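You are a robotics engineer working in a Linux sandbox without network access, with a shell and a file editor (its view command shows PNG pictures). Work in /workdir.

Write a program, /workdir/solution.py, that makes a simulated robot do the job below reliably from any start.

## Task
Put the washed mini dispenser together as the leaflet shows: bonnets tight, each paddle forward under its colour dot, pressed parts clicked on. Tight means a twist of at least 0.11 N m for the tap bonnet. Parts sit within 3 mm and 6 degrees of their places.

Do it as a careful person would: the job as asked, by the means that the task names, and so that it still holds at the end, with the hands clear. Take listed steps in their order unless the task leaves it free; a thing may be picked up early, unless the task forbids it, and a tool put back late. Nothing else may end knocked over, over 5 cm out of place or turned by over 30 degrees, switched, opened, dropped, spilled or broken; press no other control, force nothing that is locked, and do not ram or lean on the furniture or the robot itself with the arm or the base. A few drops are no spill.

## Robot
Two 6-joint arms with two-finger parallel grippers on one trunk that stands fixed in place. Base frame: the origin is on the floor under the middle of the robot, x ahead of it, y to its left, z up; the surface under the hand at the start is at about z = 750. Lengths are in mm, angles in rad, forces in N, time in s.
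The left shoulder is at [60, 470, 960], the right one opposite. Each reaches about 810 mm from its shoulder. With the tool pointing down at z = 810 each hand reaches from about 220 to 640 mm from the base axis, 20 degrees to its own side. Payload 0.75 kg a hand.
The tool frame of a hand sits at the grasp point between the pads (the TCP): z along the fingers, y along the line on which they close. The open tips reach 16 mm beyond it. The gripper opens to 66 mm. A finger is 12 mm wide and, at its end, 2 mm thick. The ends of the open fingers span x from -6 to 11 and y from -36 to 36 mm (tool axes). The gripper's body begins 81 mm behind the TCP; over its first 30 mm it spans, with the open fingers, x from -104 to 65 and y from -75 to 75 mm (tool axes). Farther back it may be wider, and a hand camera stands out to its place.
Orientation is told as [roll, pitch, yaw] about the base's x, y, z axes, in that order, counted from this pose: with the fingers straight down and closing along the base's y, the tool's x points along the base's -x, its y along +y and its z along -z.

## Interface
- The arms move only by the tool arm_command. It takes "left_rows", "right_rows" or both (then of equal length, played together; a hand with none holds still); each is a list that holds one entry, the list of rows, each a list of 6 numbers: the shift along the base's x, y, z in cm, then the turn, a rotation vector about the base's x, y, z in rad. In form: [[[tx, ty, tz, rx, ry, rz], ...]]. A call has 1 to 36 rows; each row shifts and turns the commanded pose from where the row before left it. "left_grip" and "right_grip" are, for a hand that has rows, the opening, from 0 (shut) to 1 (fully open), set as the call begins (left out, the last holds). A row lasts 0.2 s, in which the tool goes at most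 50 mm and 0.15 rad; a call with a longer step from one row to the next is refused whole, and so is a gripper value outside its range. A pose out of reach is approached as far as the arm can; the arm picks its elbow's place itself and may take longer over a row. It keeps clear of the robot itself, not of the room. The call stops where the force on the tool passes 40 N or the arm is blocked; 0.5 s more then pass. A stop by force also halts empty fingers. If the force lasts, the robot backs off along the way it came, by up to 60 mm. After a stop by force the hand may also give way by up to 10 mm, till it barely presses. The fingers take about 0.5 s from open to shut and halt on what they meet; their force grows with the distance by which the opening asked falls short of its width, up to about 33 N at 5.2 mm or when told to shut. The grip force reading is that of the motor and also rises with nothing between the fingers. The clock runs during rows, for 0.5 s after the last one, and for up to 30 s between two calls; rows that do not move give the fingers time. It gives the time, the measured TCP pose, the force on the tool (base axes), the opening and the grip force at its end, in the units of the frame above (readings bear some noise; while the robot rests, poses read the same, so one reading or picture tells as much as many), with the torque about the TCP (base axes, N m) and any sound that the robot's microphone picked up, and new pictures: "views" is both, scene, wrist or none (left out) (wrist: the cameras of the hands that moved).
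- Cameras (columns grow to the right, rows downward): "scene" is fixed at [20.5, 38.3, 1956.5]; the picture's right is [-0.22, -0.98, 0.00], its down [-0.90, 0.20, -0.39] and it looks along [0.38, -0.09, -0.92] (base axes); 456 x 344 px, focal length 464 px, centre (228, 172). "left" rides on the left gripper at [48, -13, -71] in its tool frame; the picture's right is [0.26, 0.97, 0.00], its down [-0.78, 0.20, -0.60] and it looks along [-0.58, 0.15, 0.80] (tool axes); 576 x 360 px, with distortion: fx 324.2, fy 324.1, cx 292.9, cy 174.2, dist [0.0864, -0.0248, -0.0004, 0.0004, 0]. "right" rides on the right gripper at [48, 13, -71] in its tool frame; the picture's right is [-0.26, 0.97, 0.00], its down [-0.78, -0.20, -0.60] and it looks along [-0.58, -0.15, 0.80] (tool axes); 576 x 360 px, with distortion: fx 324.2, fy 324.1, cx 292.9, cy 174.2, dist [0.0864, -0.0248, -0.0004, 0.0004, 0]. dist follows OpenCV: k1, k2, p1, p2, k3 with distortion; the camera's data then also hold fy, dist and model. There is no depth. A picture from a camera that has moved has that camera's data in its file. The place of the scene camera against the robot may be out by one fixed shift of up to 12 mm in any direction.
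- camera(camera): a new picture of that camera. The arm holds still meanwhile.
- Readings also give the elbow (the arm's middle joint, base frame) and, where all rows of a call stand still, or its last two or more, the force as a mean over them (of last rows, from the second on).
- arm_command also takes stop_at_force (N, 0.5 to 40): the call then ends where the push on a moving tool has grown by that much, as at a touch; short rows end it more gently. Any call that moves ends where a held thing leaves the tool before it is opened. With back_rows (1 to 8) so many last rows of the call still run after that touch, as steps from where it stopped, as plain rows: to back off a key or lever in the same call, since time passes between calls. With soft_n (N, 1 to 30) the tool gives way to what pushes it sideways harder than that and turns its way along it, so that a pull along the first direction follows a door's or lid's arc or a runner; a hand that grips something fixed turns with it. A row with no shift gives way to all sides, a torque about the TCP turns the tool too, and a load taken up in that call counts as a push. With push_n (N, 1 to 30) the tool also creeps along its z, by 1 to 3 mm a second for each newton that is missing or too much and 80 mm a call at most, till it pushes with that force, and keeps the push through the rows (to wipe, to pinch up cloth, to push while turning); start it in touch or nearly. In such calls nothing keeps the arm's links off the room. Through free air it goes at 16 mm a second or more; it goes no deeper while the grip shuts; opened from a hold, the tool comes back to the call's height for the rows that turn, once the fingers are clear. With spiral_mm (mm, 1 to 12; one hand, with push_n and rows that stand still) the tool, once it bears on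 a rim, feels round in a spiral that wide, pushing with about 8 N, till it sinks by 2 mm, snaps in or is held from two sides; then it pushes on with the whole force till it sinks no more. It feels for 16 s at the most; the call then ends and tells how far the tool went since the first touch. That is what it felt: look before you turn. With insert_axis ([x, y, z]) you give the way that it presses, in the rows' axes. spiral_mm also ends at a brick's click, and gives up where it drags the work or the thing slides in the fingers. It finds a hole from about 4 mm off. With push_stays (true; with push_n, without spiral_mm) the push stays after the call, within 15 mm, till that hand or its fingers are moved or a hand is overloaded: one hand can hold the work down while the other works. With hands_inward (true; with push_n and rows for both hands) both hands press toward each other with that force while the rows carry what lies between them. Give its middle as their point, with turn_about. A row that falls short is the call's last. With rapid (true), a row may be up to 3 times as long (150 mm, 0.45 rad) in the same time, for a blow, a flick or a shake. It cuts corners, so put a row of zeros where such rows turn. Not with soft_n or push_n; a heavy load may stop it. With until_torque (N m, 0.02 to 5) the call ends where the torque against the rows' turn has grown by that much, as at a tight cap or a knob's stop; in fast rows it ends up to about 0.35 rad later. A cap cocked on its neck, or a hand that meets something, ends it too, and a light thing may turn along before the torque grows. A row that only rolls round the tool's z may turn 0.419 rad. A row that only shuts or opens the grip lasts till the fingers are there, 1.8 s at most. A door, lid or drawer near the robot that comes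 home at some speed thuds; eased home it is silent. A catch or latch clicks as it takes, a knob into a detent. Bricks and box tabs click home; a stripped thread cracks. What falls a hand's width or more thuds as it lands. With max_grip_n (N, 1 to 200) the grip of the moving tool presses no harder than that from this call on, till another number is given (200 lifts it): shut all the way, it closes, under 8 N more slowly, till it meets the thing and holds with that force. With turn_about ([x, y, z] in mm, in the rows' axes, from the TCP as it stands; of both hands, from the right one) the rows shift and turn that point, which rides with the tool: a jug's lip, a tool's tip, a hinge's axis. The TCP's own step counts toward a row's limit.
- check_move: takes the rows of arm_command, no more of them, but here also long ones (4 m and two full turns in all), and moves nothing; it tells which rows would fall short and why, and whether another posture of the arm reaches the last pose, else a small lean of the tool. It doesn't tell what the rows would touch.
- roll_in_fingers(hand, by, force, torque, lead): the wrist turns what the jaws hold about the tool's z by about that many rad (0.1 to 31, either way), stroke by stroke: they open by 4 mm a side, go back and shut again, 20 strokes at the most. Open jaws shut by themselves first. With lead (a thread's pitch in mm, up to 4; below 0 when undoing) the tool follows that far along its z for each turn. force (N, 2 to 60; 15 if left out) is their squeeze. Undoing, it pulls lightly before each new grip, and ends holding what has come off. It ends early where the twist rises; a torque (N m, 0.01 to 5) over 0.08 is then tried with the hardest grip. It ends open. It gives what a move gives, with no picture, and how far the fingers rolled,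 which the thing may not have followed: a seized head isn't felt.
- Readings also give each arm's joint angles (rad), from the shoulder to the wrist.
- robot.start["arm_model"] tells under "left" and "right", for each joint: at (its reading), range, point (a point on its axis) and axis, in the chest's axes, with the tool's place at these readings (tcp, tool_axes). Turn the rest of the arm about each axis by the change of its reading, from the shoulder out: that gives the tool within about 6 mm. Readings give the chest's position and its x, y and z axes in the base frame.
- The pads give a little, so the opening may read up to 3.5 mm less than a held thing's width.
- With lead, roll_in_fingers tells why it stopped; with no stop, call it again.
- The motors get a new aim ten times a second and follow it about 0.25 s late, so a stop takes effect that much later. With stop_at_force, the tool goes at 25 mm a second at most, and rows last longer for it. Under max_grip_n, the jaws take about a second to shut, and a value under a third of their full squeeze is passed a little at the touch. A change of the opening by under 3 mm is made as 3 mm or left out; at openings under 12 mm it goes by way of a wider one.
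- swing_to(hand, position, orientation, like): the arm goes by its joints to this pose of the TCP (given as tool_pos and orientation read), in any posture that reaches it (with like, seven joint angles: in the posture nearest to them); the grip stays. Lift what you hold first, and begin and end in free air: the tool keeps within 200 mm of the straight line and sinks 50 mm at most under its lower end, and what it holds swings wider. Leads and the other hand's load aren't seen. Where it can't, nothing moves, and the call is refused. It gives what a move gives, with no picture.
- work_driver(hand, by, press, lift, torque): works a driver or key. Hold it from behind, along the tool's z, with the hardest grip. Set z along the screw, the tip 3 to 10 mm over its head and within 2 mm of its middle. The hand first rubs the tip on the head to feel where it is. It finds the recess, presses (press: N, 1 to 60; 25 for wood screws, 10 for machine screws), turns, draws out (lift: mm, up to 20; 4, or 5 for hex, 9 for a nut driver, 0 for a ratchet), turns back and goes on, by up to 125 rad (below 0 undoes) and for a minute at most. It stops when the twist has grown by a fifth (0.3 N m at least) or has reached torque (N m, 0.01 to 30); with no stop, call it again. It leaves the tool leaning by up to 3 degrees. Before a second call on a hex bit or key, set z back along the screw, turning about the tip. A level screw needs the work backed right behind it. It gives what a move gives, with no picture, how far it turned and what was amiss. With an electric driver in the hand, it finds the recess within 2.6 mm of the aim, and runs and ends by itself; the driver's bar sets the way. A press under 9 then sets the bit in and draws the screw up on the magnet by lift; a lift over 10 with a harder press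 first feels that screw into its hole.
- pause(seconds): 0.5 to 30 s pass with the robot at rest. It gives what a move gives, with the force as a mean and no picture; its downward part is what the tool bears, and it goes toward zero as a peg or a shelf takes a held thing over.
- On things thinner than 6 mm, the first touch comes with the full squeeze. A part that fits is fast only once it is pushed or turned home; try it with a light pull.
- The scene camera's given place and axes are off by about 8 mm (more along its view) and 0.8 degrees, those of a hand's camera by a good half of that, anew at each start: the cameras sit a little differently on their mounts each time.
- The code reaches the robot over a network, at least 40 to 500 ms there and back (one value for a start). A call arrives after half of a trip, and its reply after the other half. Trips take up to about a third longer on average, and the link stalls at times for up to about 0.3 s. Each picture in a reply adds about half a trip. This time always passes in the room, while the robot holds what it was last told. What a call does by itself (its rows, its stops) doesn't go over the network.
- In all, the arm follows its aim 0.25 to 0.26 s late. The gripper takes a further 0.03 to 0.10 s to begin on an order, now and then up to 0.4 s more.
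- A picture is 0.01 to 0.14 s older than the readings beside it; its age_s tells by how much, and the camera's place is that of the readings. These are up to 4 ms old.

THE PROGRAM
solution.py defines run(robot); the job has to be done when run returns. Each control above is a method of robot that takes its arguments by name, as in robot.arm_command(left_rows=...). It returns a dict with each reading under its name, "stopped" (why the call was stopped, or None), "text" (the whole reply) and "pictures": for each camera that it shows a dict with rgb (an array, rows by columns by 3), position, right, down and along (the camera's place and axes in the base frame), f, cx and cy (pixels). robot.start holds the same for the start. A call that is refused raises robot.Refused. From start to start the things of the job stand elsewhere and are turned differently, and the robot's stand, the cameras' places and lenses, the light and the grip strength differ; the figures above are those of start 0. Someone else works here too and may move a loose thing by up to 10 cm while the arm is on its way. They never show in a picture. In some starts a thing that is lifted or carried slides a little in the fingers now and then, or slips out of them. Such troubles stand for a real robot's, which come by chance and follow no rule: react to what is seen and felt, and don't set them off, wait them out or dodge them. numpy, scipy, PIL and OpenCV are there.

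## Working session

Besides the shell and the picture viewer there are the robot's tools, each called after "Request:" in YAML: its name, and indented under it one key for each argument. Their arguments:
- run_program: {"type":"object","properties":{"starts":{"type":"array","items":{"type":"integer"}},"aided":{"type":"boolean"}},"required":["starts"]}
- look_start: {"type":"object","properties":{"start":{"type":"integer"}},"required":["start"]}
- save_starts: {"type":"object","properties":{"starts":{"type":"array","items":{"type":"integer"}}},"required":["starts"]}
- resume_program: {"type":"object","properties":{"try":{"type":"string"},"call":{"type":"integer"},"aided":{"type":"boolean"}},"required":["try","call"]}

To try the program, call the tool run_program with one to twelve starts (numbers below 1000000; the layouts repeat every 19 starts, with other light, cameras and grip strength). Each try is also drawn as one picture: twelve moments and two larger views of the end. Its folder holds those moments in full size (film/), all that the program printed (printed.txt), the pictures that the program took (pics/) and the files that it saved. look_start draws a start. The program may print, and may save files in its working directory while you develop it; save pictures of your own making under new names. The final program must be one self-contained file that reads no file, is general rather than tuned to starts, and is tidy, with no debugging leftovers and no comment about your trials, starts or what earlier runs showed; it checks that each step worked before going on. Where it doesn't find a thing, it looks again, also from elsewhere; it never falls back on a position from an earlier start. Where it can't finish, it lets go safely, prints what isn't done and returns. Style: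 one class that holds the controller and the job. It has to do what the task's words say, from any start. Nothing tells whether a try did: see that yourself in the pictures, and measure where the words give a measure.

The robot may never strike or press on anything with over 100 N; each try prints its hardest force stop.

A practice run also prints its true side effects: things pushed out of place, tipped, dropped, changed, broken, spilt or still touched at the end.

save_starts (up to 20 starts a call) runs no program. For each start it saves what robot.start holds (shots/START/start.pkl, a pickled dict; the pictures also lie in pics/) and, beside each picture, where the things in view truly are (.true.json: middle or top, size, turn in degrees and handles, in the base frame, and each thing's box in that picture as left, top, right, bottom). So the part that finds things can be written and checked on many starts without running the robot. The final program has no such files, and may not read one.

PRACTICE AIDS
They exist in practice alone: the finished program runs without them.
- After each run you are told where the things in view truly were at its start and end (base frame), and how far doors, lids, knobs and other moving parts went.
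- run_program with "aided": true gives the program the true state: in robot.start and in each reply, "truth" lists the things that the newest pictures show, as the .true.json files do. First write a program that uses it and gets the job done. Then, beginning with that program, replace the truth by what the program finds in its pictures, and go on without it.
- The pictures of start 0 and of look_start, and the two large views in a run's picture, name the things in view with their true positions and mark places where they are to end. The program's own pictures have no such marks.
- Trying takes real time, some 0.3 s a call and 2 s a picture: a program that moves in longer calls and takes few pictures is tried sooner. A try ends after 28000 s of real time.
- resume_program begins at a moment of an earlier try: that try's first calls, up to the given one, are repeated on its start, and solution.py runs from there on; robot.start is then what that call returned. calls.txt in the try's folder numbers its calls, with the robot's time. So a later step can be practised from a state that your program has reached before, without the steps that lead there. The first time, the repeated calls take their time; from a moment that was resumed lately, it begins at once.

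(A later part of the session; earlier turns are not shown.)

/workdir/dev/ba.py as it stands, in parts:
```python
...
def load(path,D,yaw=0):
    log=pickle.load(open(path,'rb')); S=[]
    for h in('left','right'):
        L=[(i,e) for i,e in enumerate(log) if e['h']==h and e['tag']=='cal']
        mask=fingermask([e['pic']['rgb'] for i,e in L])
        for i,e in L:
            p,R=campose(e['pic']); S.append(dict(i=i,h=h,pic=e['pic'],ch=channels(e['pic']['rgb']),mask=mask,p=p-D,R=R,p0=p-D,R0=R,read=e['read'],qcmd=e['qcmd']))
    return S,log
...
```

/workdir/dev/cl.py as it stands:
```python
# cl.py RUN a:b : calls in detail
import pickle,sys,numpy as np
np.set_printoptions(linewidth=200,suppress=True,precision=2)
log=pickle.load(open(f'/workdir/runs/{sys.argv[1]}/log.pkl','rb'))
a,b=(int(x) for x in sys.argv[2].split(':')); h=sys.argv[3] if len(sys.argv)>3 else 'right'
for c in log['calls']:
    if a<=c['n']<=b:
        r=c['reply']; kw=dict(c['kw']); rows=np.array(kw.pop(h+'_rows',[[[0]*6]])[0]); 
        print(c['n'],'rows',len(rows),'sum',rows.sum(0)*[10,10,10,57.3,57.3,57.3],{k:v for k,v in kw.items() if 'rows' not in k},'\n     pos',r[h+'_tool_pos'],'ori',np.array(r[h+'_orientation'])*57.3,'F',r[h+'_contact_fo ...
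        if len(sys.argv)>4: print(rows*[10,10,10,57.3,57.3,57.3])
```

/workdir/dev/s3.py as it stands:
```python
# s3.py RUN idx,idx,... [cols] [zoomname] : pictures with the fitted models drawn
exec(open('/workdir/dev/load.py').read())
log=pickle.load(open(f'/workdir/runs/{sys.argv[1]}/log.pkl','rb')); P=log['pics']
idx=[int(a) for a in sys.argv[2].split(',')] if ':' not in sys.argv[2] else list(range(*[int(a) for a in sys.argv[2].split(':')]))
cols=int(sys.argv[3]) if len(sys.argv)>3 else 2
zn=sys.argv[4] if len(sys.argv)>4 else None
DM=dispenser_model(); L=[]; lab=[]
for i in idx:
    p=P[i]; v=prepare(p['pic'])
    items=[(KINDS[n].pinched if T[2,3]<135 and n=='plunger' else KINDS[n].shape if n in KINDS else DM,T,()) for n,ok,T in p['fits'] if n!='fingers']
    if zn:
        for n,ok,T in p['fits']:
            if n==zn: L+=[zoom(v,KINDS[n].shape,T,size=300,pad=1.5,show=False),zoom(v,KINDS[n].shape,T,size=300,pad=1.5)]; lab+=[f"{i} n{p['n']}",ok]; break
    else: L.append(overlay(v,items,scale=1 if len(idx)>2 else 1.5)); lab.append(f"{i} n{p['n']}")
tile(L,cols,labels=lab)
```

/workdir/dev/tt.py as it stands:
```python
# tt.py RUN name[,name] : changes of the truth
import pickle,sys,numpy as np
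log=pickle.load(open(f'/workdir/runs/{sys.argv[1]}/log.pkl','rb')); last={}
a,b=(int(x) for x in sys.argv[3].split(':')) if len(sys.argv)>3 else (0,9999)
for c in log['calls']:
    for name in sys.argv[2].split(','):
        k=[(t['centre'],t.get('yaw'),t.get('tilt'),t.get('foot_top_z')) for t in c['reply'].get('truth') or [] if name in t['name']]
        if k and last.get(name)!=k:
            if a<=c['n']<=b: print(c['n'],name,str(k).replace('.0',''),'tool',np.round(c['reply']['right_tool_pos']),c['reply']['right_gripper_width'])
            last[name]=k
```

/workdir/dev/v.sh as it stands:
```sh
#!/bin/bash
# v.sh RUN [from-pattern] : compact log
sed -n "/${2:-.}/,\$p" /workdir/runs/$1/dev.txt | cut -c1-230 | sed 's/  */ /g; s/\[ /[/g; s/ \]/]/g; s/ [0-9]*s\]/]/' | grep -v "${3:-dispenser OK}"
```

```bash
cd /workdir && dev/v.sh 034_start122 "STEP 12" "dispenser OK\|route\|NO None" | head -120; python3 dev/tt.py 034_start122 "blue pad" 500:900 | tail -40
```

```text
[535] STEP 12 red paddle
[535] plan right red paddle None
[535] spot red paddle (-195, -30, 0) 30
[535] spot red paddle (-195, 20, 0) 30
[535] spot red paddle (-195, 70, 0) 30
[535] spot red paddle (-195, -30, 0) 30
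[535] spot red paddle (-195, 20, 0) 30
[535] spot red paddle (-195, 70, 0) 30
[535] spot red paddle (-195, -30, 0) 30
[535] spot red paddle (-195, 20, 0) 30
[535] spot red paddle (-195, 70, 0) 30
[535] plan right red paddle lean 34 here 1.9 there 0.6 q [1.09 0.77 0.81 -0.44 1.16 0.93]
[535] plan right red paddle lean 34 here 2.0 there 0.6 q [1.09 0.77 0.81 -0.44 1.16 0.93]
[535] plan right red paddle None
[535] plan right red paddle lean 34 here 1.5 there 0.6 q [1.09 0.77 0.81 -0.44 1.16 0.93]
[535] plan right red paddle lean 34 here 2.1 there 0.6 q [1.09 0.77 0.81 -0.44 1.16 0.93]
[535] plan right red paddle lean 38 here 0.6 there 1.3 q [1.11 0.73 0.91 -0.52 1.08 1.01]
[535] plan right red paddle lean 28 here -1.1 there -0.8 q [1.07 0.85 0.62 -0.33 1.31 0.83]
[535] plan right red paddle lean 28 here 0.5 there -0.8 q [1.07 0.85 0.62 -0.33 1.31 0.83]
[535] plan right red paddle lean 28 here 2.4 there -0.8 q [1.07 0.85 0.62 -0.33 1.31 0.83]
[535] plan right red paddle lean 34 here 1.7 there 0.6 q [1.09 0.77 0.81 -0.44 1.16 0.93]
[535] plan left red paddle None
[535] plan right red paddle lean 15 here -0.6 there 0.7 q [1.13 1.03 0.86 -0.23 1.23 1.62]
[535] plan left red paddle None
[535] plan right red paddle lean 15 here -0.6 there -0.7 q [1.13 1.1 0.71 -0.21 1.37 1.85]
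[535] plan left red paddle None
[535] plan right red paddle None
[535] plan left red paddle None
[535] plan right red paddle lean 0 here 3.7 there 3.3 q [0.57 0.72 1.43 0.04 0.96 0.98]
[535] relay 0.5723957970438742 [-70. -205. 4.] -40.0
[537] pic 123 right red paddle OK share 0.94 n 120 surprise 1.3 step [-0.66 0.54 -0.03 0.03 0.03 -0.]
[537] pic 123 right blue paddle OK share 0.81 n 130 surprise 1.0 step [-0.06 0.12 0.29 0. 0.19 0.04]
[539] at grasp [0.42 0.56 -1.36 0.17 -0.82 0.22]
[540] width 16.9 30.0
[542] pic 124 right red paddle OK share 0.89 n 137 surprise 1.2 step [-0.18 -0.75 -0.44 0.18 1.07 0.31]
[542] pic 124 right red paddle OK share 0.90 n 140 surprise 1.1 step [-0.11 -0.88 -0.36 0.54 1.28 0.34]
[542] pic 124 right red paddle OK share 0.92 n 137 surprise 1.3 step [0.64 -0.98 -0.8 1.06 3.45 0.96]
[542] spot red paddle (-195, -30, 0) 30
[542] spin merit 3.2598187910799536
[544] set F [-2.6 -1.6 2.8] w 16.9 q3 1.40 lag [-1. 19. 2. 0. -4. 2.] part [0.25 -0.99 3.52 -0.24 0.28 -0.21] Tz -0.03 <[462.0, -182.0, 768.0] yaw -129.0 tilt 3 z [757.0, 779.0]> 
[545] set F [-5.8 -5.1 9.2] w 16.9 q3 1.40 lag [1. 30. 2. 0. -6. 5.] part [0.37 -0.37 -0.44 0. 0.37 -0.14] Tz 0.05 <[462.0, -182.0, 764.0] yaw -129.0 tilt 3 z [754.0, 775.0]> 
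[549] pic 125 right red paddle OK share 0.89 n 125 surprise 1.9 step [1.54 0.03 -0.12 -0.73 1.38 -1.92]
[549] pic 125 right red paddle OK share 0.90 n 126 surprise 1.9 step [1.69 0.14 0.11 -1.39 1.97 -1.95]
[549] pic 125 right red paddle OK share 0.93 n 126 surprise 1.1 step [1.82 0.4 0.54 -2.69 2.5 -1.94]
[549] plan right red paddle lean 38 here 1.2 there 1.3 q [1.11 0.73 0.91 -0.52 1.08 1.01]
[551] pic 126 right red paddle OK share 0.93 n 103 surprise 1.6 step [0.2 -0.42 0.02 0.8 -0.61 0.35]
[553] at grasp [-0.1 0.55 -0.08 0.18 -0.02 0.28]
[554] width 16.9 29.4
[556] pic 127 right red paddle OK share 0.97 n 120 surprise 5.8 step [-0.63 -0.29 -1.77 1.86 7.24 -3.16]
[556] pic 127 right red paddle OK share 0.97 n 120 surprise 4.9 step [-0.6 -0.3 -1.8 1.9 7.28 -3.14]
[556] pic 127 right red paddle OK share 0.97 n 121 surprise 2.6 step [-0.54 -0.29 -1.9 1.86 7.4 -3.]
[556] spin merit 0.1828149855005251
[558] pic 128 right red paddle OK share 0.94 n 121 surprise 0.5 step [0.01 -0.05 0.01 -0.02 -0.08 0.11]
[558] seen F [-6.1 -12.6 -2.5] w 16.9 q3 0.75 lag [3. 23. -6. 1. 1. -1.] part [-0.19 1.01 40.91 -0.99 -2.77 0.16] Tz -0.15 <[410.0, 52.0, 987.0] yaw -92.0 tilt 3 z [975.0, 998.0]> 
[561] pic 129 right red paddle OK share 0.90 n 120 surprise 0.2 step [0.02 0.03 -0. -0.03 -0.02 0.02]
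[561] seen F [-0.7 0.9 1.9] w 16.9 q3 0.74 lag [-0. 23. -3. -1. 9. 1.] part [-0.22 1.23 20.57 -0.19 -0.79 0.35] Tz -0.13 <[410.0, 52.0, 967.0] yaw -92.0 tilt 1 z [956.0, 977.0]> 
[565] settled F [-6.1 -13. -3.4] w 16.9 q3 0.73 lag [-0. 12. 1. -1. -0. 4.] part [-0.58 0.11 19.67 0.07 -0.1 0.35] Tz 0.1 <[410.0, 52.0, 966.0] yaw -92.0 tilt 1 z [956.0, 977.0]> 
[566] lower 8 0 0 F [1.1 3.8 4.] w 16.9 q3 0.73 lag [0. 15. 3. -3. 2. 3.] part [0.02 0.64 8.06 0.3 0.92 0.53] Tz -0.14 <[410.0, 52.0, 955.0] yaw -91.0 tilt 1 z [945.0, 965.0]> 
[567] lower 8 0.0 0 F [-4. -6.6 6.2] w 16.9 q3 0.73 lag [-3. 24. -3. 12. 5. -9.] part [0.4 1.29 1.12 -0.06 1.44 0.45] Tz 0.04 <[410.0, 53.0, 948.0] yaw -91.0 tilt 2 z [937.0, 959.0]> 
[568] lower 3 6 0 F [0.1 1.7 12.3] w 16.9 q3 0.73 lag [-2. 40. 5. 13. 12. -1.] part [0.13 1.71 1.08 -0.31 1.53 0.58] Tz 0.02 <[409.0, 53.0, 948.0] yaw -92.0 tilt 2 z [937.0, 958.0]> 
[569] >> heard: snap
[569] lower 3 13 0 F [0.5 4.6 19.3] w 16.9 q3 0.74 lag [-2. 57. 13. 23. 12. -2.] part [-0.41 1.1 -0.76 -0.43 1.92 0.54] Tz -0.08 <[409.0, 53.0, 947.0] yaw -92.0 tilt 1 z [936.0, 957.0]> 
[573] pic 130 right collar OK share 0.80 n 247 surprise 0.5 step [0.12 0.05 -0.07 -0.01 0.07 0.01]
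[573] pic 130 right red paddle OK share 0.89 n 95 surprise 0.8 step [-0.6 -0.35 0.22 0.41 -0.18 0.03]
[573] misfit red paddle [-0.21 0.23 -0.46 0.43 -0.01 0.33] True <[409.0, 52.0, 946.0] yaw -92.0 tilt 0 z [936.0, 956.0]> <[517.0, 0.0, 870.0] yaw -92.0 tilt 0 z [750.0, 989.0]>
[573] CHECKPOINT done 12 red paddle 573
[573] STEP 13 blue paddle
[573] plan right blue paddle lean 0 here 3.3 there -0.5 q [0.85 0.82 0.6 0.04 1.68 0.6]
[575] pic 131 right blue paddle OK share 0.94 n 118 surprise 1.4 step [-0.62 0.57 -0.02 -0. 0.21 -0.27]
[577] at grasp [0.86 0.18 -1.3 -0.28 -0.02 0.04]
[578] width 16.9 30.1
[580] pic 132 right blue paddle OK share 0.94 n 143 surprise 4.4 step [-0.42 -0.75 -0.64 0.15 3.55 -5.31]
[580] pic 132 right blue paddle OK share 0.94 n 144 surprise 3.8 step [-0.35 -0.78 -0.65 0.24 3.74 -5.28]
[580] pic 132 right blue paddle OK share 0.95 n 144 surprise 2.1 step [-0.09 -0.78 -0.87 0.33 4.49 -5.09]
[580] spin merit -0.2525032277325239
[582] pic 133 right blue paddle OK share 0.95 n 142 surprise 5.2 step [0.15 0.25 0.14 -0.47 -0.59 1.31]
[582] pic 133 right blue paddle OK share 0.94 n 142 surprise 1.8 step [0.15 0.25 0.14 -0.4 -0.69 1.5]
[582] pic 133 right blue paddle OK share 0.94 n 142 surprise 0.6 step [0.1 0.23 0.15 -0.34 -0.8 1.53]
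[582] seen F [-11. -12.7 -6.] w 16.7 q3 0.57 lag [1. 25. -8. 4. 7. 3.] part [0.57 -0.83 42.2 -2.76 -2.63 -1.68] Tz 0.03 <[406.0, -44.0, 987.0] yaw -94.0 tilt 4 z [975.0, 1000.0]> 
[585] pic 134 right blue paddle OK share 0.97 n 143 surprise 0.2 step [-0.01 0.02 0.01 -0.1 -0.05 0.01]
[585] seen F [-3.9 -4.6 0.1] w 16.7 q3 0.50 lag [-0. 18. 6. 5. -2. 0.] part [0.27 -0.62 20.42 -0.37 -0.52 -0.55] Tz -0.01 <[406.0, -44.0, 966.0] yaw -92.0 tilt 1 z [956.0, 977.0]> 
[591] settled F [6.8 8.8 2.4] w 16.7 q3 0.47 lag [1. 3. -11. 3. 8. -0.] part [1.37 -0.17 9.73 0.57 0.26 0.02] Tz -0.05 <[407.0, -44.0, 955.0] yaw -92.0 tilt 0 z [945.0, 965.0]> 
[592] lower 8 0 0 F [-12.7 -12. -3.4] w 16.7 q3 0.48 lag [0. 25. -1. 1. 0. 3.] part [0.31 0.25 2.84 1.25 0.67 0.25] Tz -0.05 <[406.0, -44.0, 948.0] yaw -92.0 tilt 2 z [938.0, 959.0]> 
[593] lower 8 0.0 0 F [8.7 10.9 13.9] w 16.7 q3 0.48 lag [0. 28. -6. 0. 4. 0.] part [0.27 0.2 1.11 1.32 0.76 0.25] Tz 0.05 <[406.0, -44.0, 948.0] yaw -92.0 tilt 2 z [937.0, 959.0]> 
[594] lower 3 6 0 F [8.4 10.9 18.] w 16.7 q3 0.49 lag [-0. 46. -6. -0. 9. 4.] part [0.4 0.36 1.51 1.17 0.58 0.48] Tz 0.0 <[405.0, -44.0, 948.0] yaw -92.0 tilt 1 z [937.0, 958.0]> 
[595] >> heard: snap
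[595] lower 3 13 0 F [-7.3 -5.5 15.1] w 16.7 q3 0.49 lag [-1. 54. 12. -3. -3. 3.] part [-0.68 0.58 0.44 1.4 0.69 0.73] Tz -0.05 <[405.0, -44.0, 946.0] yaw -92.0 tilt 0 z [936.0, 956.0]> 
[598] >> heard: pop
[599] pic 135 right dispenser NO share 0.87 n 82 surprise 6.7 step [3.14 3.53 -0.61 -0.09 0.12 -0.1]
[599] pic 135 right blue paddle NO share 0.56 n 204 surprise 3.9 step [-0.67 1.03 -0.51 0.98 -1.41 5.]
[599] pic 135 right blue paddle NO share 0.59 n 204 surprise 3.1 step [-0.32 1.2 -0.61 0.71 -0.11 5.46]
[599] pic 135 right blue paddle NO share 0.55 n 219 surprise 2.0 step [1.73 2.06 4.31 -2.07 5.25 4.22]
[601] pic 136 right spike OK share 0.86 n 69 surprise 1.8 step [-0.11 0.32 -0.69 -0.08 -0.13 -0.03]
[601] pic 136 right bonnet OK share 0.84 n 51 surprise 0.4 step [-0.03 -0. 0.05 0.07 0.04 0.04]
[601] pic 136 right red paddle OK share 0.94 n 82 surprise 0.7 step [-0.06 0.05 0.01 -0.31 0.11 -0.16]
[601] pic 136 right blue paddle NO share 0.62 n 121 surprise 1.1 step [-0.8 0.51 0.83 -0.12 0.17 -0.42]
[601] pic 136 right blue paddle NO share 0.63 n 121 surprise 0.8 step [-0.76 0.49 1.14 -0.48 0.16 -0.36]
[601] pic 136 right blue paddle OK share 0.68 n 119 surprise 1.6 step [0.21 0.87 1.61 -2.81 -0.59 5.84]
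[601] misfit blue paddle [0.5 1.46 -0.57 1.34 -4.39 -3.74] True <[427.0, -65.0, 947.0] yaw 6.0 tilt 6 z [934.0, 960.0]> <[517.0, 0.0, 870.0] yaw -92.0 tilt 0 z [750.0, 989.0]>
[601] CHECKPOINT done 13 blue paddle 601
[603] pic 137 right pan OK share 0.91 n 251 surprise 1.2 step [0.55 0.01 -0.29 0.01 -0.09 0.01]
[603] pic 137 right grille NO share 0.70 n 450 surprise 0.4 step [0.04 -0.03 0.02 -0.05 0.04 0.08]
[603] pic 137 right grille NO share 0.70 n 451 surprise 0.4 step [0.07 -0.05 0.12 -0.11 0.05 0.13]
[603] pic 137 right grille NO share 0.60 n 419 surprise 2.2 step [-6.66 -4.64 -6.4 -0.56 -0.3 0.24]
[603] pic 137 right bonnet OK share 0.91 n 57 surprise 0.7 step [0.1 0.12 -0.08 0.04 0.02 0.04]
[603] pic 137 right bonnet OK share 0.98 n 60 surprise 0.7 step [0.07 -0.02 -0.25 0.13 -0.01 0.03]
[603] pic 137 right red paddle OK share 0.91 n 82 surprise 1.2 step [0.08 0.08 -0.26 -0.32 -0.15 0.01]
[603] pic 137 right blue paddle NO share 0.51 n 104 surprise 2.7 step [-0.71 1.47 -1.82 -0.45 -0.64 -0.25]
[603] pic 137 right blue paddle NO share 0.52 n 102 surprise 2.2 step [-0.88 1.73 -0.87 -0.39 -0.1 0.02]
[603] pic 137 right blue paddle NO share 0.55 n 102 surprise 1.2 step [-0.59 1.64 -1.38 -0.46 0.57 0.5]
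[605] pic 138 right collar OK share 0.77 n 381 surprise 0.7 step [-0.15 -0.11 0.27 0.06 0.01 0.01]
[605] pic 138 right collar OK share 0.77 n 381 surprise 0.5 step [-0.2 -0.15 0.25 0.11 0.01 0.]
[605] pic 138 right collar OK share 0.76 n 381 surprise 0.2 step [-0.21 -0.17 0.27 0.13 0. 0.]
[605] pic 138 right spike OK share 0.77 n 93 surprise 0.3 step [-0.02 0.05 0.16 -0.07 0.01 -0.03]
[605] pic 138 right spike OK share 0.78 n 93 surprise 0.4 step [-0.05 0.05 0.35 -0.09 0.02 -0.04]
[605] pic 138 right spike OK share 0.77 n 93 surprise 0.5 step [-0.29 -0.05 1.26 -0.14 -0.07 -0.25]
[605] pic 138 right filter OK share 0.97 n 68 surprise 1.1 step [-0.04 -0.42 -0.13 -0.03 -0.04 0.]
[605] pic 138 right blue paddle NO share 0.54 n 87 surprise 1.5 step [0.19 0.24 -1.11 -0.62 -0.75 -0.16]
[605] pic 138 right blue paddle NO share 0.57 n 88 surprise 0.9 step [0.39 0.08 -0.91 -0.49 -0.25 -0.09]
[605] pic 138 right blue paddle NO share 0.58 n 89 surprise 1.1 step [0.2 0.55 -2.01 -0.57 0.33 -0.4]
578 blue pad [([425, -399, 764], -83, 1, [754, 775])] tool [ 449. -396.  783.] 16.9
579 blue pad [([424, -399, 797], -83, 2, [786, 807])] tool [ 448. -395.  816.] 16.9
580 blue pad [([424, -399, 797], -83, 2, [786, 808])] tool [ 448. -395.  817.] 16.9
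581 blue pad [([406, -44, 987], -94, 4, [975, 1000])] tool [ 425.  -42. 1009.] 16.7
583 blue pad [([406, -43, 973], -92, 2, [962, 985])] tool [427. -39. 995.] 16.7
584 blue pad [([406, -44, 967], -92, 1, [956, 977])] tool [426. -40. 988.] 16.7
585 blue pad [([406, -44, 966], -92, 1, [956, 977])] tool [427. -40. 988.] 16.7
586 blue pad [([406, -45, 969], -92, 1, [958, 980])] tool [427. -40. 990.] 16.7
587 blue pad [([406, -45, 953], -92, 0, [942, 963])] tool [427. -40. 973.] 16.7
588 blue pad [([406, -45, 954], -92, 0, [943, 964])] tool [427. -40. 974.] 16.7
589 blue pad [([408, -43, 961], -92, 1, [950, 972])] tool [428. -39. 982.] 16.7
590 blue pad [([406, -45, 963], -92, 1, [953, 974])] tool [428. -40. 985.] 16.7
591 blue pad [([407, -44, 955], -92, 0, [945, 965])] tool [428. -39. 976.] 16.7
592 blue pad [([406, -44, 948], -92, 2, [938, 959])] tool [427. -39. 968.] 16.7
593 blue pad [([406, -44, 948], -92, 2, [937, 959])] tool [427. -38. 968.] 16.7
594 blue pad [([405, -44, 948], -92, 1, [937, 958])] tool [427. -39. 967.] 16.7
595 blue pad [([405, -44, 946], -92, 0, [936, 956])] tool [427. -39. 966.] 16.7
598 blue pad [([426, -65, 946], 5, 7, [933, 960])] tool [413. -52. 962.] 31.9
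599 blue pad [([427, -65, 947], 6, 6, [934, 960])] tool [414. -53. 960.] 65.9
```

```bash
cd /workdir && cat > dev/q3.py <<'E'
import pickle,sys,re,numpy as np
for run in sys.argv[1:]:
    log=pickle.load(open(f'/workdir/runs/{run}/log.pkl','rb'))
    txt=open(f'/workdir/runs/{run}/dev.txt').read()
    st=[(0,'S')]+[(int(a),b) for a,b in re.findall(r'\[(\d+) \d+s\] STEP (\d+)',txt)]+[(9999,'')]
    out=[]
    for (a,k),(b,_) in zip(st,st[1:]):
        q=[min(c['reply']['right_joint angles'][3],c['reply']['left_joint angles'][3]) for c in log['calls'] if a<c['n']<=b]
        o=sum('out of reach' in c['reply']['text'] for c in log['calls'] if a<c['n']<=b)
        out.append(f"{min(q):.2f}"+('!' if o else ' '))
    print(run,' '.join(out))
E
python3 dev/q3.py $(ls runs | grep "^03[24]_"); grep -h "plan right" runs/034_start*/dev.txt | grep -v None | awk '{print $5,$6,$7,$8,$9,$10,$11,$12,$13,$14,$15,$16,$17,$18,$19}' | sort | cut -c1-100 | head -0
```

```text
032_start100 0.50  0.83  0.93  0.92  0.97  1.72  1.72  1.15  1.46  1.05  0.68 
032_start101 0.48  0.62  0.55  0.96  0.82  0.54  0.80  0.98  1.05  1.05  0.82  0.90  0.64  1.11 
032_start102 0.94  1.00  1.10 
032_start103 0.49  0.58  0.41  0.84  0.86  0.82  1.14 
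032_start104 0.56  0.95  0.73  0.95  1.00  1.33 
032_start105 0.64  0.59  0.35  1.01  1.87 
032_start106 0.70  0.95  0.85  1.08  1.17  1.62  1.39 
032_start107 0.60  0.68  0.52  1.06  0.88  0.76  1.12  1.10  1.02  0.78  1.03  0.74  0.58 
034_start108 0.93  1.00  0.78  1.07  0.98  1.49  1.07  0.81  1.28  1.11  1.29  0.87  1.06! 0.66  1.07 
034_start110 0.44  0.98  0.57  0.82  0.99  1.75  1.33 
034_start111 0.25 
034_start112 0.52  0.55  0.48  0.97  0.89  1.11  1.00  0.98  1.01  0.86  0.79  0.84  0.79  0.59  0.66 
034_start114 0.63  0.97  0.84  1.00  0.97  1.44  0.90  1.08  1.09  0.98  1.07  0.48  1.15  0.03!
034_start115 0.63  0.81  0.72  1.03  0.82  1.18  0.79  0.89  1.04  0.86  0.99  0.77  1.16  0.70  0.86 
034_start116 0.49  0.44  0.45  0.96  0.84  1.00  0.98  1.02  0.96  1.06  0.88  0.93  0.70  0.26  0.61 
034_start117 0.65  0.60  0.47  1.02  1.03  0.96  0.46  1.05  1.04  0.99  0.62  0.58  0.99  0.26  0.22!
034_start119 0.50  0.82  0.94  0.87  0.98  1.71  1.29  1.15  0.99 
034_start120 0.41  0.72  0.51  1.01  0.93  0.55  0.72  1.02  0.96  1.04  0.98  0.94  1.04  0.67  0.49 
034_start122 0.44  0.58  0.45  0.89  0.84  0.79  0.67  1.05  1.03  1.07  0.94  0.73  0.94  0.66  0.35 
034_start126 0.49  0.69  0.53  1.07  0.92  0.73  0.65  1.03  0.99  0.81  0.92  0.87  0.91  0.78  0.67 
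```

```bash
cd /workdir && for r in 110 111 119; do echo == $r; cat runs/034_start$r/printed.txt | tail -3; done; dev/v.sh 034_start110 "STEP 5" "dispenser OK\|route\|NO None" | head -150
```

```text
== 110
FAILED 5 grille
left ['grille', 'plunger', 'plunger', 'spring', 'spring', 'bonnet', 'bonnet', 'red paddle', 'blue paddle']
calls 312 pics 90 real 974
== 111
left ['baffle', 'collar', 'spike', 'filter', 'pan', 'grille', 'plunger', 'plunger', 'spring', 'spring', 'bonnet', 'bonnet', 'red paddle', 'blue paddle']
calls 15 pics 11 real 46
== 119
FAILED 7 plunger
left ['plunger', 'spring', 'spring', 'bonnet', 'bonnet', 'red paddle', 'blue paddle']
calls 313 pics 92 real 854
[219] STEP 5 grille
[219] plan right grille None
[219] spot grille (-185, 10, 0) 9
[219] spot grille (-165, 60, 0) 7
[219] spot grille (-170, 70, 0) 5
[219] spot grille (-175, 10, 0) 11
[219] spot grille (-165, 60, 0) 10
[219] spot grille (-220, 70, 0) 7
[219] spot grille (-165, 10, 0) 8
[219] spot grille (-170, 60, 0) 8
[219] spot grille (-210, 70, 0) 7
[219] plan right grille None
[219] plan right grille None
[219] plan right grille None
[219] plan right grille lean 25 here 1.9 there -3.1 q [0.99 0.4 2.07 -0.82 0.47 1.58]
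[219] plan right grille None
[219] plan right grille None
[219] plan right grille lean 25 here -5.0 there -3.1 q [0.99 0.4 2.07 -0.82 0.47 1.58]
[219] plan right grille lean 25 here 1.8 there -3.1 q [0.99 0.4 2.07 -0.82 0.47 1.58]
[219] plan left grille None
[219] plan right grille None
[219] plan left grille None
[219] plan right grille lean 8 here 0.4 there 2.3 q [1.07 0.64 1.64 0.07 0.93 -2.36]
[219] relay -2.6184012941333035 [-210. 70. 0.] 14.999999999999998
[221] pic 61 right grille OK share 0.93 n 441 surprise 2.3 step [0.36 -1.5 -0.02 -0.05 -0.2 0.01]
[221] pic 61 right spring OK share 0.81 n 57 surprise 1.3 step [0.51 -0.21 -0.05 -0.27 0.3 0.24]
[225] at grasp [0.72 0.02 -0.01 0.31 0.36 -0.09]
[226] width 6.8 33.2
[228] pic 62 right grille OK share 0.95 n 218 surprise 0.4 step [0.06 0.2 0.3 -0.08 -0.03 -0.15]
[228] spot grille (-160, 60, 0) 8
[228] spin merit 2.2726739821398247
[231] set F [0.4 1.2 3.1] w 6.8 q3 1.64 lag [0. 19. 2. -3. 0. 0.] part [0.17 1.06 4.11 0.17 -0.41 0.08] Tz -0.01 <[250.0, -87.0, 762.0] yaw 105.0 tilt 0 z [754.0, 769.0]> 
[232] set F [-3.1 -4.9 8.4] w 6.8 q3 1.64 lag [-0. 28. 1. -1. -7. 2.] part [-0.32 -0.01 -0.73 -0.13 -0.26 0.17] Tz 0.04 <[249.0, -88.0, 757.0] yaw 104.0 tilt 0 z [750.0, 764.0]> 
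[236] pic 63 right grille OK share 0.92 n 430 surprise 0.4 step [-0.32 -0.09 -0.22 -0.06 -0.43 -0.]
[236] plan right grille lean 25 here 1.9 there -3.4 q [0.99 0.4 2.07 -0.82 0.47 1.58]
[238] pic 64 right grille OK share 0.87 n 395 surprise 2.0 step [-0.32 -0.98 0.52 0.06 0.01 0.1]
[238] pic 64 right grille OK share 0.87 n 394 surprise 2.0 step [-0.31 -0.98 0.51 0.06 -0.01 0.1]
[238] pic 64 right grille OK share 0.87 n 394 surprise 2.0 step [-0.31 -0.98 0.52 0.06 -0.01 0.1]
[242] at grasp [-1.11 -0.05 -1.45 -0.24 0.06 -0.]
[243] width 6.8 33.0
[245] pic 65 right grille OK share 0.93 n 276 surprise 1.0 step [-0.08 0.2 -0.72 -0.02 0.02 0.2]
[245] spin merit -3.0310393294238436
[248] pic 66 right pan OK share 0.82 n 160 surprise 1.0 step [0.04 0.21 0.33 0.16 -0.06 0.01]
[248] pic 66 right grille NO share 0.51 n 279 surprise 2.7 step [-0.11 -0.72 0.29 -0.15 0.01 -0.01]
[248] pic 66 right grille OK share 0.55 n 289 surprise 1.5 step [-0.43 -1.49 0.92 0.5 -0.77 -0.54]
[248] pic 66 right grille OK share 0.88 n 337 surprise 2.4 step [-1.62 -7.38 -2.19 20.53 -3.68 -3.31]
[248] seen F [3.2 8.4 -3.7] w 6.8 q3 2.06 lag [-2. -15. 7. -3. -2. 0.] part [-5.9 0.17 25.17 18.58 0.32 -0.02] Tz -0.17 <[370.0, -169.0, 809.0] yaw -85.0 tilt 19 z [794.0, 823.0]> 
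[251] pic 67 right pan OK share 0.84 n 116 surprise 2.0 step [-0.03 -0.9 0.84 -0.01 0.07 0.01]
[251] pic 67 right grille OK share 0.77 n 330 surprise 4.4 step [0.13 0.94 0.15 -1.64 0.4 -0.42]
[251] pic 67 right grille OK share 0.91 n 328 surprise 1.7 step [0.24 0.94 0.09 -2.18 1.24 -0.64]
[251] pic 67 right grille OK share 0.91 n 327 surprise 0.6 step [0.25 0.95 0.06 -2.2 1.24 -0.66]
[251] seen F [-15.9 -3.1 13.8] w 6.8 q3 2.21 lag [-17. 9. -1. 5. -10. 4.] part [5.34 -9.84 5.52 -1.79 0.89 -0.32] Tz -0.11 <[380.0, -177.0, 789.0] yaw -85.0 tilt 3 z [780.0, 798.0]> 
[256] settled F [-5.6 -6.1 9.4] w 6.8 q3 2.20 lag [2. 6. 1. 3. -9. 4.] part [2.02 -0.75 0.23 0.06 -0.12 1.38] Tz -0.04 <[371.0, -169.0, 790.0] yaw -85.0 tilt 3 z [782.0, 799.0]> 
[257] spot grille (-160, 60, 0) 8
[257] spin merit -inf
[257] spin merit -inf
[259] pic 68 right pan OK share 0.93 n 196 surprise 1.9 step [-1.03 -0.18 -0.78 -0.06 -0.07 -0.15]
[261] pic 69 right filter OK share 0.92 n 50 surprise 1.8 step [-0.95 0.15 -0.94 -0.06 -0.13 0.05]
[261] spin merit -inf
[262] spot grille (-160, 60, 0) 7
[262] spin merit -inf
[262] spin merit -inf
[264] pic 70 right pan OK share 0.94 n 194 surprise 1.1 step [-0.22 0.02 -0.48 -0.07 -0.16 -0.07]
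[266] pic 71 right filter OK share 0.88 n 50 surprise 1.2 step [-0.29 -0.67 -0.06 -0.04 -0.05 0.09]
[266] pic 71 right filter OK share 0.88 n 50 surprise 0.6 step [-0.14 -0.69 -0.22 -0.11 0.03 0.05]
[266] pic 71 right filter OK share 0.88 n 50 surprise 0.6 step [-0.83 -0.64 0.82 -0.31 -0.03 -0.05]
[266] spin merit -inf
[267] spot grille (-160, 60, 0) 7
[267] spin merit -inf
[267] spin merit -inf
[269] pic 72 right pan OK share 0.94 n 194 surprise 1.0 step [0.05 0.02 -0.46 -0.06 -0.16 -0.03]
[271] pic 73 right filter OK share 0.94 n 48 surprise 0.8 step [-0.34 -0.03 -0.36 -0.06 -0.08 0.03]
[271] spin merit -inf
[272] spot grille (-160, 60, 0) 7
[272] spin merit -inf
[272] spin merit -inf
[274] pic 74 right pan OK share 0.95 n 195 surprise 3.6 step [-1.53 -0.09 -1.2 -0.05 0.51 -0.5]
[274] pic 74 right pan OK share 0.95 n 195 surprise 2.4 step [-1.68 -0.09 -1.24 -0.1 0.38 -0.65]
[274] pic 74 right pan OK share 0.93 n 195 surprise 1.0 step [-1.62 0.19 -1.76 -0.19 0.28 -0.76]
[276] pic 75 right filter OK share 0.92 n 48 surprise 3.4 step [-1.41 -1.34 -1.75 -0.11 -0.28 0.39]
[276] pic 75 right filter OK share 0.90 n 48 surprise 1.6 step [-1.81 -1.35 -1.26 -0.15 -0.08 0.06]
[276] pic 75 right filter OK share 0.90 n 48 surprise 0.8 step [-1.88 -1.22 -0.95 -0.66 0.06 0.06]
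[276] spin merit -inf
[277] spot grille (-160, 60, 0) 7
[277] spin merit -inf
[277] spin merit -inf
[279] pic 76 right pan OK share 0.94 n 194 surprise 1.9 step [-0.37 -0.33 -1.44 -0.04 0.11 -0.19]
[281] pic 77 right filter OK share 0.85 n 47 surprise 2.6 step [0.86 1.24 1.19 -0.03 0.16 -0.3]
[281] pic 77 right filter OK share 0.85 n 48 surprise 1.2 step [0.88 1.28 1.27 -0.06 0.03 -0.07]
[281] pic 77 right filter OK share 0.85 n 48 surprise 0.9 step [0.03 1.41 2.51 -0.49 -0.2 -0.21]
[281] spin merit -inf
[282] spot grille (-160, 60, 0) 8
[282] spin merit -inf
[282] spin merit -inf
[284] pic 78 right pan OK share 0.93 n 194 surprise 0.6 step [-0.1 0.07 -0.32 -0.03 -0.01 -0.06]
[286] pic 79 right filter OK share 0.85 n 47 surprise 1.3 step [0.33 0.65 0.5 -0.06 0.07 -0.13]
[286] pic 79 right filter OK share 0.85 n 47 surprise 0.6 step [0.19 0.67 0.69 -0.06 -0.01 -0.05]
[286] pic 79 right filter OK share 0.85 n 47 surprise 0.6 step [-0.14 0.79 1.34 -0.45 -0. -0.01]
[286] spin merit -inf
[287] spot grille (-160, 60, 0) 8
[287] spin merit -inf
[287] spin merit -inf
[289] pic 80 right pan OK share 0.94 n 193 surprise 1.6 step [0.51 0.32 0.94 -0.04 -0.15 0.07]
[291] pic 81 right filter OK share 0.92 n 48 surprise 0.2 step [0.02 0.05 0.11 -0.07 0.01 -0.01]
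[291] spin merit -inf
[292] spot grille (-160, 60, 0) 8
[292] spin merit -inf
[292] spin merit -inf
[294] pic 82 right pan OK share 0.93 n 196 surprise 0.9 step [0.32 -0.09 -0.37 -0.01 -0.14 0.13]
[296] pic 83 right filter OK share 0.83 n 47 surprise 0.4 step [0.1 0.09 0.26 -0.05 0. -0.05]
[296] pic 83 right filter OK share 0.83 n 47 surprise 0.3 step [0.11 0.1 0.26 -0.1 -0.04 -0.05]
[296] pic 83 right filter OK share 0.87 n 47 surprise 0.7 step [-0.38 0.26 1.13 -0.64 -0.11 -0.07]
[296] spin merit -inf
[297] spot grille (-160, 60, 0) 8
[297] spin merit -inf
[297] spin merit -inf
[299] pic 84 right pan OK share 0.95 n 194 surprise 1.2 step [0.47 0.03 0.39 0. -0.17 0.12]
[301] pic 85 right filter OK share 0.85 n 48 surprise 0.7 step [0.11 0.33 0.34 -0.07 0.02 -0.09]
[301] pic 85 right filter OK share 0.86 n 49 surprise 0.4 step [0.02 0.35 0.5 -0.1 -0.02 -0.05]
[301] pic 85 right filter OK share 0.84 n 49 surprise 0.7 step [-0.51 0.46 1.34 -0.51 -0.15 -0.14]
[301] spin merit -inf
[302] spot grille (-160, 60, 0) 8
[302] spin merit -inf
[302] spin merit -inf
[304] pic 86 right pan OK share 0.94 n 192 surprise 0.5 step [-0.04 0. 0.13 -0.02 -0.12 0.02]
[306] pic 87 right filter OK share 0.90 n 50 surprise 0.6 step [-0.14 -0.3 0.03 -0.03 0. 0.06]
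[306] spin merit -inf
[307] spot grille (-160, 60, 0) 8
[307] spin merit -inf
[307] spin merit -inf
[309] pic 88 right pan OK share 0.95 n 194 surprise 0.5 step [0.03 0.15 0.21 -0. -0.03 -0.]
[311] pic 89 right filter OK share 0.94 n 49 surprise 0.6 step [0.2 0.03 0.37 -0.03 0.05 -0.03]
[311] FAILED 5
[311] spot grille (-160, 60, 0) 8
[311] spin merit -inf
[311] spin merit -inf
[312] misfit baffle [1.01 0.52 -2.04 1.18 0.43 -0.12] True <[504.0, -157.0, 918.0] yaw 171.0 tilt 0 z [900.0, 935.0]> <[463.0, -161.0, 870.0] yaw -85.0 tilt 0 z [750.0, 989.0]>
[312] misfit collar [0.88 -0.54 0.11 -0.16 -0. 0.08] True <[504.0, -157.0, 964.0] yaw -95.0 tilt 0 z [940.0, 988.0]> <[463.0, -161.0, 870.0] yaw -85.0 tilt 0 z [750.0, 989.0]>
[312] misfit spike [0.34 0.43 -0.09 0.13 -0.12 0.09] True <[504.0, -157.0, 968.0] yaw 76.0 tilt 0 z [948.0, 987.0]> <[463.0, -161.0, 870.0] yaw -85.0 tilt 0 z [750.0, 989.0]>
[312] misfit filter [1.49 -0.42 -0.3 -0.48 -0.12 -0.01] True <[570.0, -227.0, 990.0] yaw -160.0 tilt 0 z [980.0, 1000.0]> <[463.0, -161.0, 870.0] yaw -85.0 tilt 0 z [750.0, 989.0]>
[312] misfit pan [-1.6 -0.87 1.24 -1.43 0.5 0.01] True <[375.0, -169.0, 770.0] yaw -85.0 tilt 0 z [758.0, 782.0]> <[463.0, -161.0, 870.0] yaw -85.0 tilt 0 z [750.0, 989.0]>
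[312] LEFT ['grille', 'plunger', 'plunger', 'spring', 'spring', 'bonnet', 'bonnet', 'red paddle', 'blue paddle']
```

```bash
cd /workdir && python3 dev/tt.py 034_start110 "grille,pan,mini disp" 240:262; python3 dev/cl.py 034_start110 245:258; python3 dev/s3.py 034_start110 64,65,66,67 2
```

```text
244 grille [([250, -88, 794], 105, 1, [787, 802])] tool [266. -78. 807.] 6.8
246 grille [([313, -92, 824], -69, 26, [797, 852])] tool [294. -78. 851.] 6.8
247 grille [([370, -168, 808], -85, 19, [794, 823])] tool [ 348. -154.  834.] 6.8
248 grille [([370, -169, 809], -85, 19, [794, 823])] tool [ 348. -154.  834.] 6.8
249 grille [([372, -170, 801], -85, 5, [788, 813])] tool [ 336. -153.  814.] 6.8
250 grille [([380, -177, 789], -85, 3, [780, 798])] tool [ 345. -162.  803.] 6.8
252 grille [([380, -177, 789], -85, 2, [780, 797])] tool [ 351. -163.  799.] 7.2
253 grille [([370, -170, 794], -84, 5, [783, 804])] tool [ 340. -154.  803.] 6.8
254 grille [([371, -170, 792], -84, 4, [782, 802])] tool [ 341. -154.  801.] 6.8
255 grille [([371, -170, 790], -84, 4, [782, 799])] tool [ 341. -154.  800.] 6.8
256 grille [([371, -169, 790], -85, 3, [782, 799])] tool [ 342. -154.  800.] 6.8
258 grille [([252, -215, 941], -47, 18, [916, 966])] tool [ 238. -209.  961.] 6.8
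259 grille [([252, -215, 940], -47, 18, [915, 965])] tool [ 238. -209.  961.] 6.8
260 grille [([386, -225, 1084], -20, 35, [1061, 1107])] tool [ 384. -226. 1103.] 6.8
261 grille [([387, -225, 1084], -20, 35, [1061, 1107])] tool [ 384. -226. 1104.] 6.8
262 grille [([387, -226, 1084], -20, 35, [1061, 1107])] tool [ 385. -227. 1104.] 6.8
245 rows 1 sum [0. 0. 0. 0. 0. 0.] {'views': 'wrist'} 
     pos [265.8, -78.3, 806.8] ori [   1.2   -21.43 -166.23] F [3.8, 5.6, -4.8] w 6.8 q [0.983, 0.709, 1.41, 0.239, 1.325, -2.499] None None
246 rows 36 sum [  23.78   -3.86   25.61   17.7   -60.72 -162.27] {} 
     pos [293.7, -78.3, 850.8] ori [ -9.51 -24.41  24.18] F [0.8, 2.0, 3.9] w 6.8 q [1.211, 0.414, 1.803, -0.581, 0.827, 1.203] None None
247 rows 12 sum [ 55.88 -74.41  -4.83  11.73  -3.04 -13.69] {} 
     pos [348.1, -154.3, 833.9] ori [  1.2  -29.51   5.62] F [4.9, 8.3, -2.7] w 6.8 q [1.009, 0.321, 2.063, -0.796, 0.553, 1.55] None None
248 rows 1 sum [0. 0. 0. 0. 0. 0.] {'views': 'wrist'} 
     pos [348.1, -154.4, 834.0] ori [  1.2  -29.51   5.62] F [3.2, 8.4, -3.7] w 6.8 q [1.009, 0.321, 2.063, -0.796, 0.553, 1.55] None None
249 rows 26 sum [-14.29  -1.23 -32.55  -1.29 -20.42   1.33] {} 
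     pos [335.7, -153.3, 814.0] ori [ -0.92 -50.6    7.45] F [0.3, 0.9, 2.0] w 6.8 q [1.183, 0.445, 2.206, -1.606, 0.749, 2.471] None None
250 rows 14 sum [ 15.83 -10.85 -10.55   2.85   5.57  -2.19] {} 
     pos [345.3, -161.5, 803.1] ori [  2.69 -45.9    3.9 ] F [-16.1, -3.2, 14.5] w 6.8 q [1.112, 0.438, 2.211, -1.611, 0.639, 2.468] None None
251 rows 1 sum [0. 0. 0. 0. 0. 0.] {'views': 'wrist'} 
     pos [345.3, -161.3, 803.1] ori [  2.69 -45.78   3.9 ] F [-15.9, -3.1, 13.8] w 6.8 q [1.112, 0.438, 2.211, -1.611, 0.639, 2.468] None None
252 rows 16 sum [ 18.05 -17.11  -9.75   2.52   4.8   -2.52] {} 
     pos [351.1, -162.6, 798.8] ori [  6.93 -40.91   1.49] F [-30.6, -2.0, 21.3] w 7.2 q [1.045, 0.419, 2.211, -1.607, 0.513, 2.443] None None
253 rows 22 sum [-29.64  29.36  11.45  -3.33  -5.44   6.14] {} 
     pos [340.2, -153.8, 803.0] ori [  2.41 -45.5    6.19] F [0.9, 1.3, 1.2] w 6.8 q [1.126, 0.438, 2.206, -1.614, 0.625, 2.45] None None
254 rows 4 sum [ 2.37 -0.58 -1.79  0.73  0.95 -0.57] {} 
     pos [341.0, -154.3, 801.3] ori [  3.09 -44.98   5.33] F [-1.7, -2.8, 1.7] w 6.8 q [1.119, 0.44, 2.206, -1.616, 0.613, 2.457] None None
255 rows 4 sum [-0.16  0.02 -2.22  0.42  0.76 -0.13] {} 
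     pos [341.1, -154.1, 799.9] ori [  3.84 -44.29   4.87] F [-4.3, -4.9, 5.4] w 6.8 q [1.112, 0.44, 2.206, -1.616, 0.597, 2.459] None None
256 rows 3 sum [-0.17 -0.04 -1.61  0.38  0.72 -0.09] {} 
     pos [341.5, -153.8, 799.8] ori [  3.84 -44.12   4.81] F [-5.6, -6.1, 9.4] w 6.8 q [1.11, 0.44, 2.203, -1.609, 0.592, 2.452] None None
257 rows 2 sum [ 2.6   0.09  4.02  0.05 -0.7  -0.06] {} 
     pos [341.6, -153.6, 799.9] ori [  3.9  -44.01   4.81] F [-4.5, -3.5, 5.3] w 6.8 q [1.11, 0.438, 2.201, -1.606, 0.592, 2.449] None None
258 rows 25 sum [-105.97  -57.13  163.1   -16.82    9.75   34.55] {} 
     pos [237.8, -208.6, 960.8] ori [-10.72 -28.13  47.9 ] F [3.5, 7.9, -0.2] w 6.8 q [1.187, -0.312, 2.33, -0.492, 0.784, 0.689] None None
```

```bash
cd /workdir && cat runs/034_start111/dev.txt | cut -c1-200; python3 dev/cl.py 034_start111 1:15 | grep pos; dev/v.sh 034_start119 "STEP 7" "dispenser OK\|route\|NO None" | head -80
```

```text
[0 0s] route 1 2 30 [20. 20.]
[2 8s] pic 1 left fingers OK share 1.00 n 181 surprise 2.3 step [-0.67  0.37  8.88 -0.32 -0.03 -0.18]
[2 8s] pic 2 left fingers OK share 1.00 n 181 surprise 0.2 step [ 0.01  0.08 -0.17 -0.03  0.    0.  ]
[2 8s] route 1 2 30 [20. 20.]
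[4 12s] pic 4 right fingers OK share 1.00 n 227 surprise 1.9 step [ 4.81  1.48 -5.18 -0.32  0.37  0.07]
[4 13s] pic 5 right fingers OK share 1.00 n 227 surprise 0.2 step [-0.02  0.07 -0.17 -0.01  0.02 -0.  ]
[4 13s] route 1 2 30 [20. 20.]
[6 21s] route 1 2 30 [20. 20.]
[8 25s] route 1 2 30 [20. 20.]
[10 30s] pic 8 right dispenser NO share 0.37 n 138 surprise 3.3 step [32.36 -4.11 20.43  2.26  6.24  3.83]
[10 30s] pic 8 right dispenser NO share 0.43 n 143 surprise 2.4 step [22.69 -2.37  7.16  0.73  9.06  0.4 ]
[10 30s] route 1 2 30 [20. 20.]
[12 34s] route 1 2 30 [20. 20.]
[14 41s] route 1 2 30 [20. 20.]
[15 46s] LEFT ['baffle', 'collar', 'spike', 'filter', 'pan', 'grille', 'plunger', 'plunger', 'spring', 'spring', 'bonnet', 'bonnet', 'red paddle', 'blue paddle']
     pos [397.7, -377.2, 1098.7] ori [0.   0.63 0.11] F [0.0, -0.9, -0.1] w 65.9 q [0.267, -0.016, 1.463, 0.003, 1.707, 0.264] None None
     pos [397.6, -377.2, 1098.7] ori [0.   0.63 0.17] F [0.7, -1.0, 0.4] w 65.9 q [0.267, -0.016, 1.463, 0.003, 1.707, 0.264] None None
     pos [301.1, -449.4, 1082.7] ori [  0.   -11.     0.11] F [7.3, 1.2, 4.5] w 65.9 q [0.101, -0.511, 1.988, -0.019, 1.473, 0.099] None None
     pos [300.9, -449.4, 1082.5] ori [  0.   -11.     0.11] F [6.9, 0.2, 4.0] w 65.9 q [0.101, -0.511, 1.99, -0.019, 1.473, 0.099] None None
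     pos [275.3, -63.9, 1125.1] ori [-15.64 -31.52  28.19] F [-1.5, -8.8, -4.0] w 65.9 q [1.326, 0.216, 1.192, -0.586, 1.567, 0.864] None None
     pos [275.1, -63.7, 1125.3] ori [-15.59 -31.57  28.19] F [-1.3, -9.0, -4.4] w 65.9 q [1.328, 0.216, 1.192, -0.586, 1.567, 0.864] None None
     pos [274.7, -87.3, 1126.0] ori [-15.81 -31.8   11.  ] F [-3.2, -11.5, -6.3] w 65.9 q [1.325, 0.258, 1.129, -0.623, 1.751, 1.094] None None
     pos [274.8, -87.2, 1126.2] ori [-15.7  -31.92  11.  ] F [-2.8, -11.6, -6.8] w 65.9 q [1.325, 0.26, 1.127, -0.623, 1.751, 1.094] None None
     pos [269.0, -41.2, 1124.4] ori [-15.87 -31.8   45.67] F [2.4, 12.4, 4.7] w 65.9 q [1.325, 0.173, 1.257, -0.524, 1.389, 0.618] None None
     pos [269.0, -41.4, 1124.4] ori [-15.93 -31.8   45.61] F [2.3, 10.5, 3.4] w 65.9 q [1.325, 0.171, 1.258, -0.524, 1.389, 0.618] None None
     pos [275.1, -208.3, 1125.2] ori [-16.1  -31.69  28.76] F [2.8, 7.3, 3.7] w 65.9 q [1.206, -0.257, 1.751, -0.574, 1.429, 0.801] None None
     pos [275.1, -208.8, 1125.0] ori [-16.1  -31.69  28.71] F [2.8, 8.9, 3.7] w 65.9 q [1.206, -0.258, 1.752, -0.574, 1.429, 0.803] None None
     pos [272.0, 35.3, 1116.1] ori [-15.93 -31.69  28.48] F [-0.6, -6.8, -2.2] w 65.9 q [1.381, 0.791, 0.255, -0.637, 1.894, 0.691] None None
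     pos [272.0, 35.3, 1116.2] ori [-15.81 -31.69  28.48] F [-1.4, -6.0, -1.0] w 65.9 q [1.381, 0.791, 0.253, -0.637, 1.894, 0.691] None None
     pos [300.3, -450.5, 1084.8] ori [ -0.23 -11.92   0.  ] F [7.1, 1.9, 5.3] w 65.9 q [0.101, -0.522, 1.991, -0.023, 1.468, 0.101] None None
[273] STEP 7 plunger
[277] pic 74 right spring OK share 0.91 n 32 surprise 1.2 step [-0.41 -0.6 0.59 -0.28 0.1 0.08]
[277] pic 74 right spring OK share 0.75 n 28 surprise 0.2 step [0.04 -0.05 0.06 0.08 0.02 0.01]
[277] pic 74 right bonnet OK share 0.91 n 91 surprise 0.6 step [-0.04 -0.13 -0.01 -0.01 -0. 0.05]
[277] pic 74 right red paddle OK share 0.93 n 98 surprise 0.5 step [0.04 -0.08 -0.14 0.29 -0.02 0.08]
[279] pic 75 right red paddle OK share 0.89 n 105 surprise 1.3 step [-0.42 -0.3 -0.37 -0.05 0.12 -0.11]
[279] pic 75 right blue paddle OK share 0.86 n 104 surprise 0.5 step [0.02 0.03 -0.18 0.25 -0.09 -0.14]
[281] pic 76 right spring OK share 0.91 n 35 surprise 0.5 step [0.08 0.15 0.16 0.05 -0.1 -0.06]
[281] pic 76 right bonnet OK share 0.95 n 105 surprise 0.8 step [-0.14 0.02 -0.06 -0.02 0.03 0.02]
[293] pic 82 right spring OK share 0.84 n 31 surprise 0.6 step [-0.23 -0.21 0.54 0.22 -0.17 -0.1]
[293] pic 82 right spring OK share 0.78 n 27 surprise 0.7 step [0.05 -0.25 0.19 0.07 0.08 0.05]
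[293] pic 82 right bonnet OK share 0.97 n 76 surprise 0.9 step [-0.06 -0.22 -0.07 -0. -0. 0.05]
[293] pic 82 right red paddle OK share 0.92 n 87 surprise 2.1 step [-0.25 -0.24 -0.44 -0.08 -0.11 -0.05]
[313] FAILED 7
[313] misfit baffle [0.92 0.35 -1.7 1.57 0.37 0.07] True <[509.0, -151.0, 918.0] yaw -148.0 tilt 0 z [900.0, 935.0]> <[468.0, -156.0, 870.0] yaw -84.0 tilt 0 z [750.0, 989.0]>
[313] misfit collar [0.41 -0.12 0.01 -0.24 -0.09 0.05] True <[508.0, -151.0, 964.0] yaw -114.0 tilt 0 z [940.0, 988.0]> <[468.0, -156.0, 870.0] yaw -84.0 tilt 0 z [750.0, 989.0]>
[313] misfit spike [0.23 -0.32 -0.65 0.32 0.89 0.1] True <[508.0, -151.0, 968.0] yaw -91.0 tilt 0 z [948.0, 987.0]> <[468.0, -156.0, 870.0] yaw -84.0 tilt 0 z [750.0, 989.0]>
[313] misfit filter [1.07 -0.11 0.7 -0.3 -0.1 -0.04] True <[468.0, -156.0, 870.0] yaw -84.0 tilt 0 z [750.0, 989.0]>
[313] misfit pan [-0.26 1.1 -0.3 -0.91 -0.07 0.21] True <[380.0, -165.0, 770.0] yaw -84.0 tilt 0 z [758.0, 782.0]> <[468.0, -156.0, 870.0] yaw -84.0 tilt 0 z [750.0, 989.0]>
[313] misfit grille [-0.7 -1.41 0.79 0.26 0. -0.55] True <[379.0, -166.0, 783.0] yaw 96.0 tilt 0 z [776.0, 790.0]> <[468.0, -156.0, 870.0] yaw -84.0 tilt 0 z [750.0, 989.0]>
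[313] misfit plunger [-0.22 0.45 0.22 -0.51 -0.38 -0.11] True <[293.0, -323.0, 780.0] yaw -90.0 tilt 0 z [754.0, 806.0]> <[468.0, -156.0, 870.0] yaw -84.0 tilt 0 z [750.0, 989.0]>
[313] LEFT ['plunger', 'spring', 'spring', 'bonnet', 'bonnet', 'red paddle', 'blue paddle']
```

```bash
cd /workdir && python3 dev/s3.py 034_start111 6,7,8,9,10 2; python3 - <<'E'
import pickle
log=pickle.load(open('/workdir/runs/034_start111/log.pkl','rb'))
print([t for t in log['start']['truth'] if 'disp' in t['name']])
E
```

```text
[{'name': 'mini dispenser', 'centre': [451.0, -40.0, 870.0], 'size': [200.0, 251.0, 239.0], 'yaw': -90.0, 'tilt': 0, 'foot_top_z': [750.0, 989.0]}]
```

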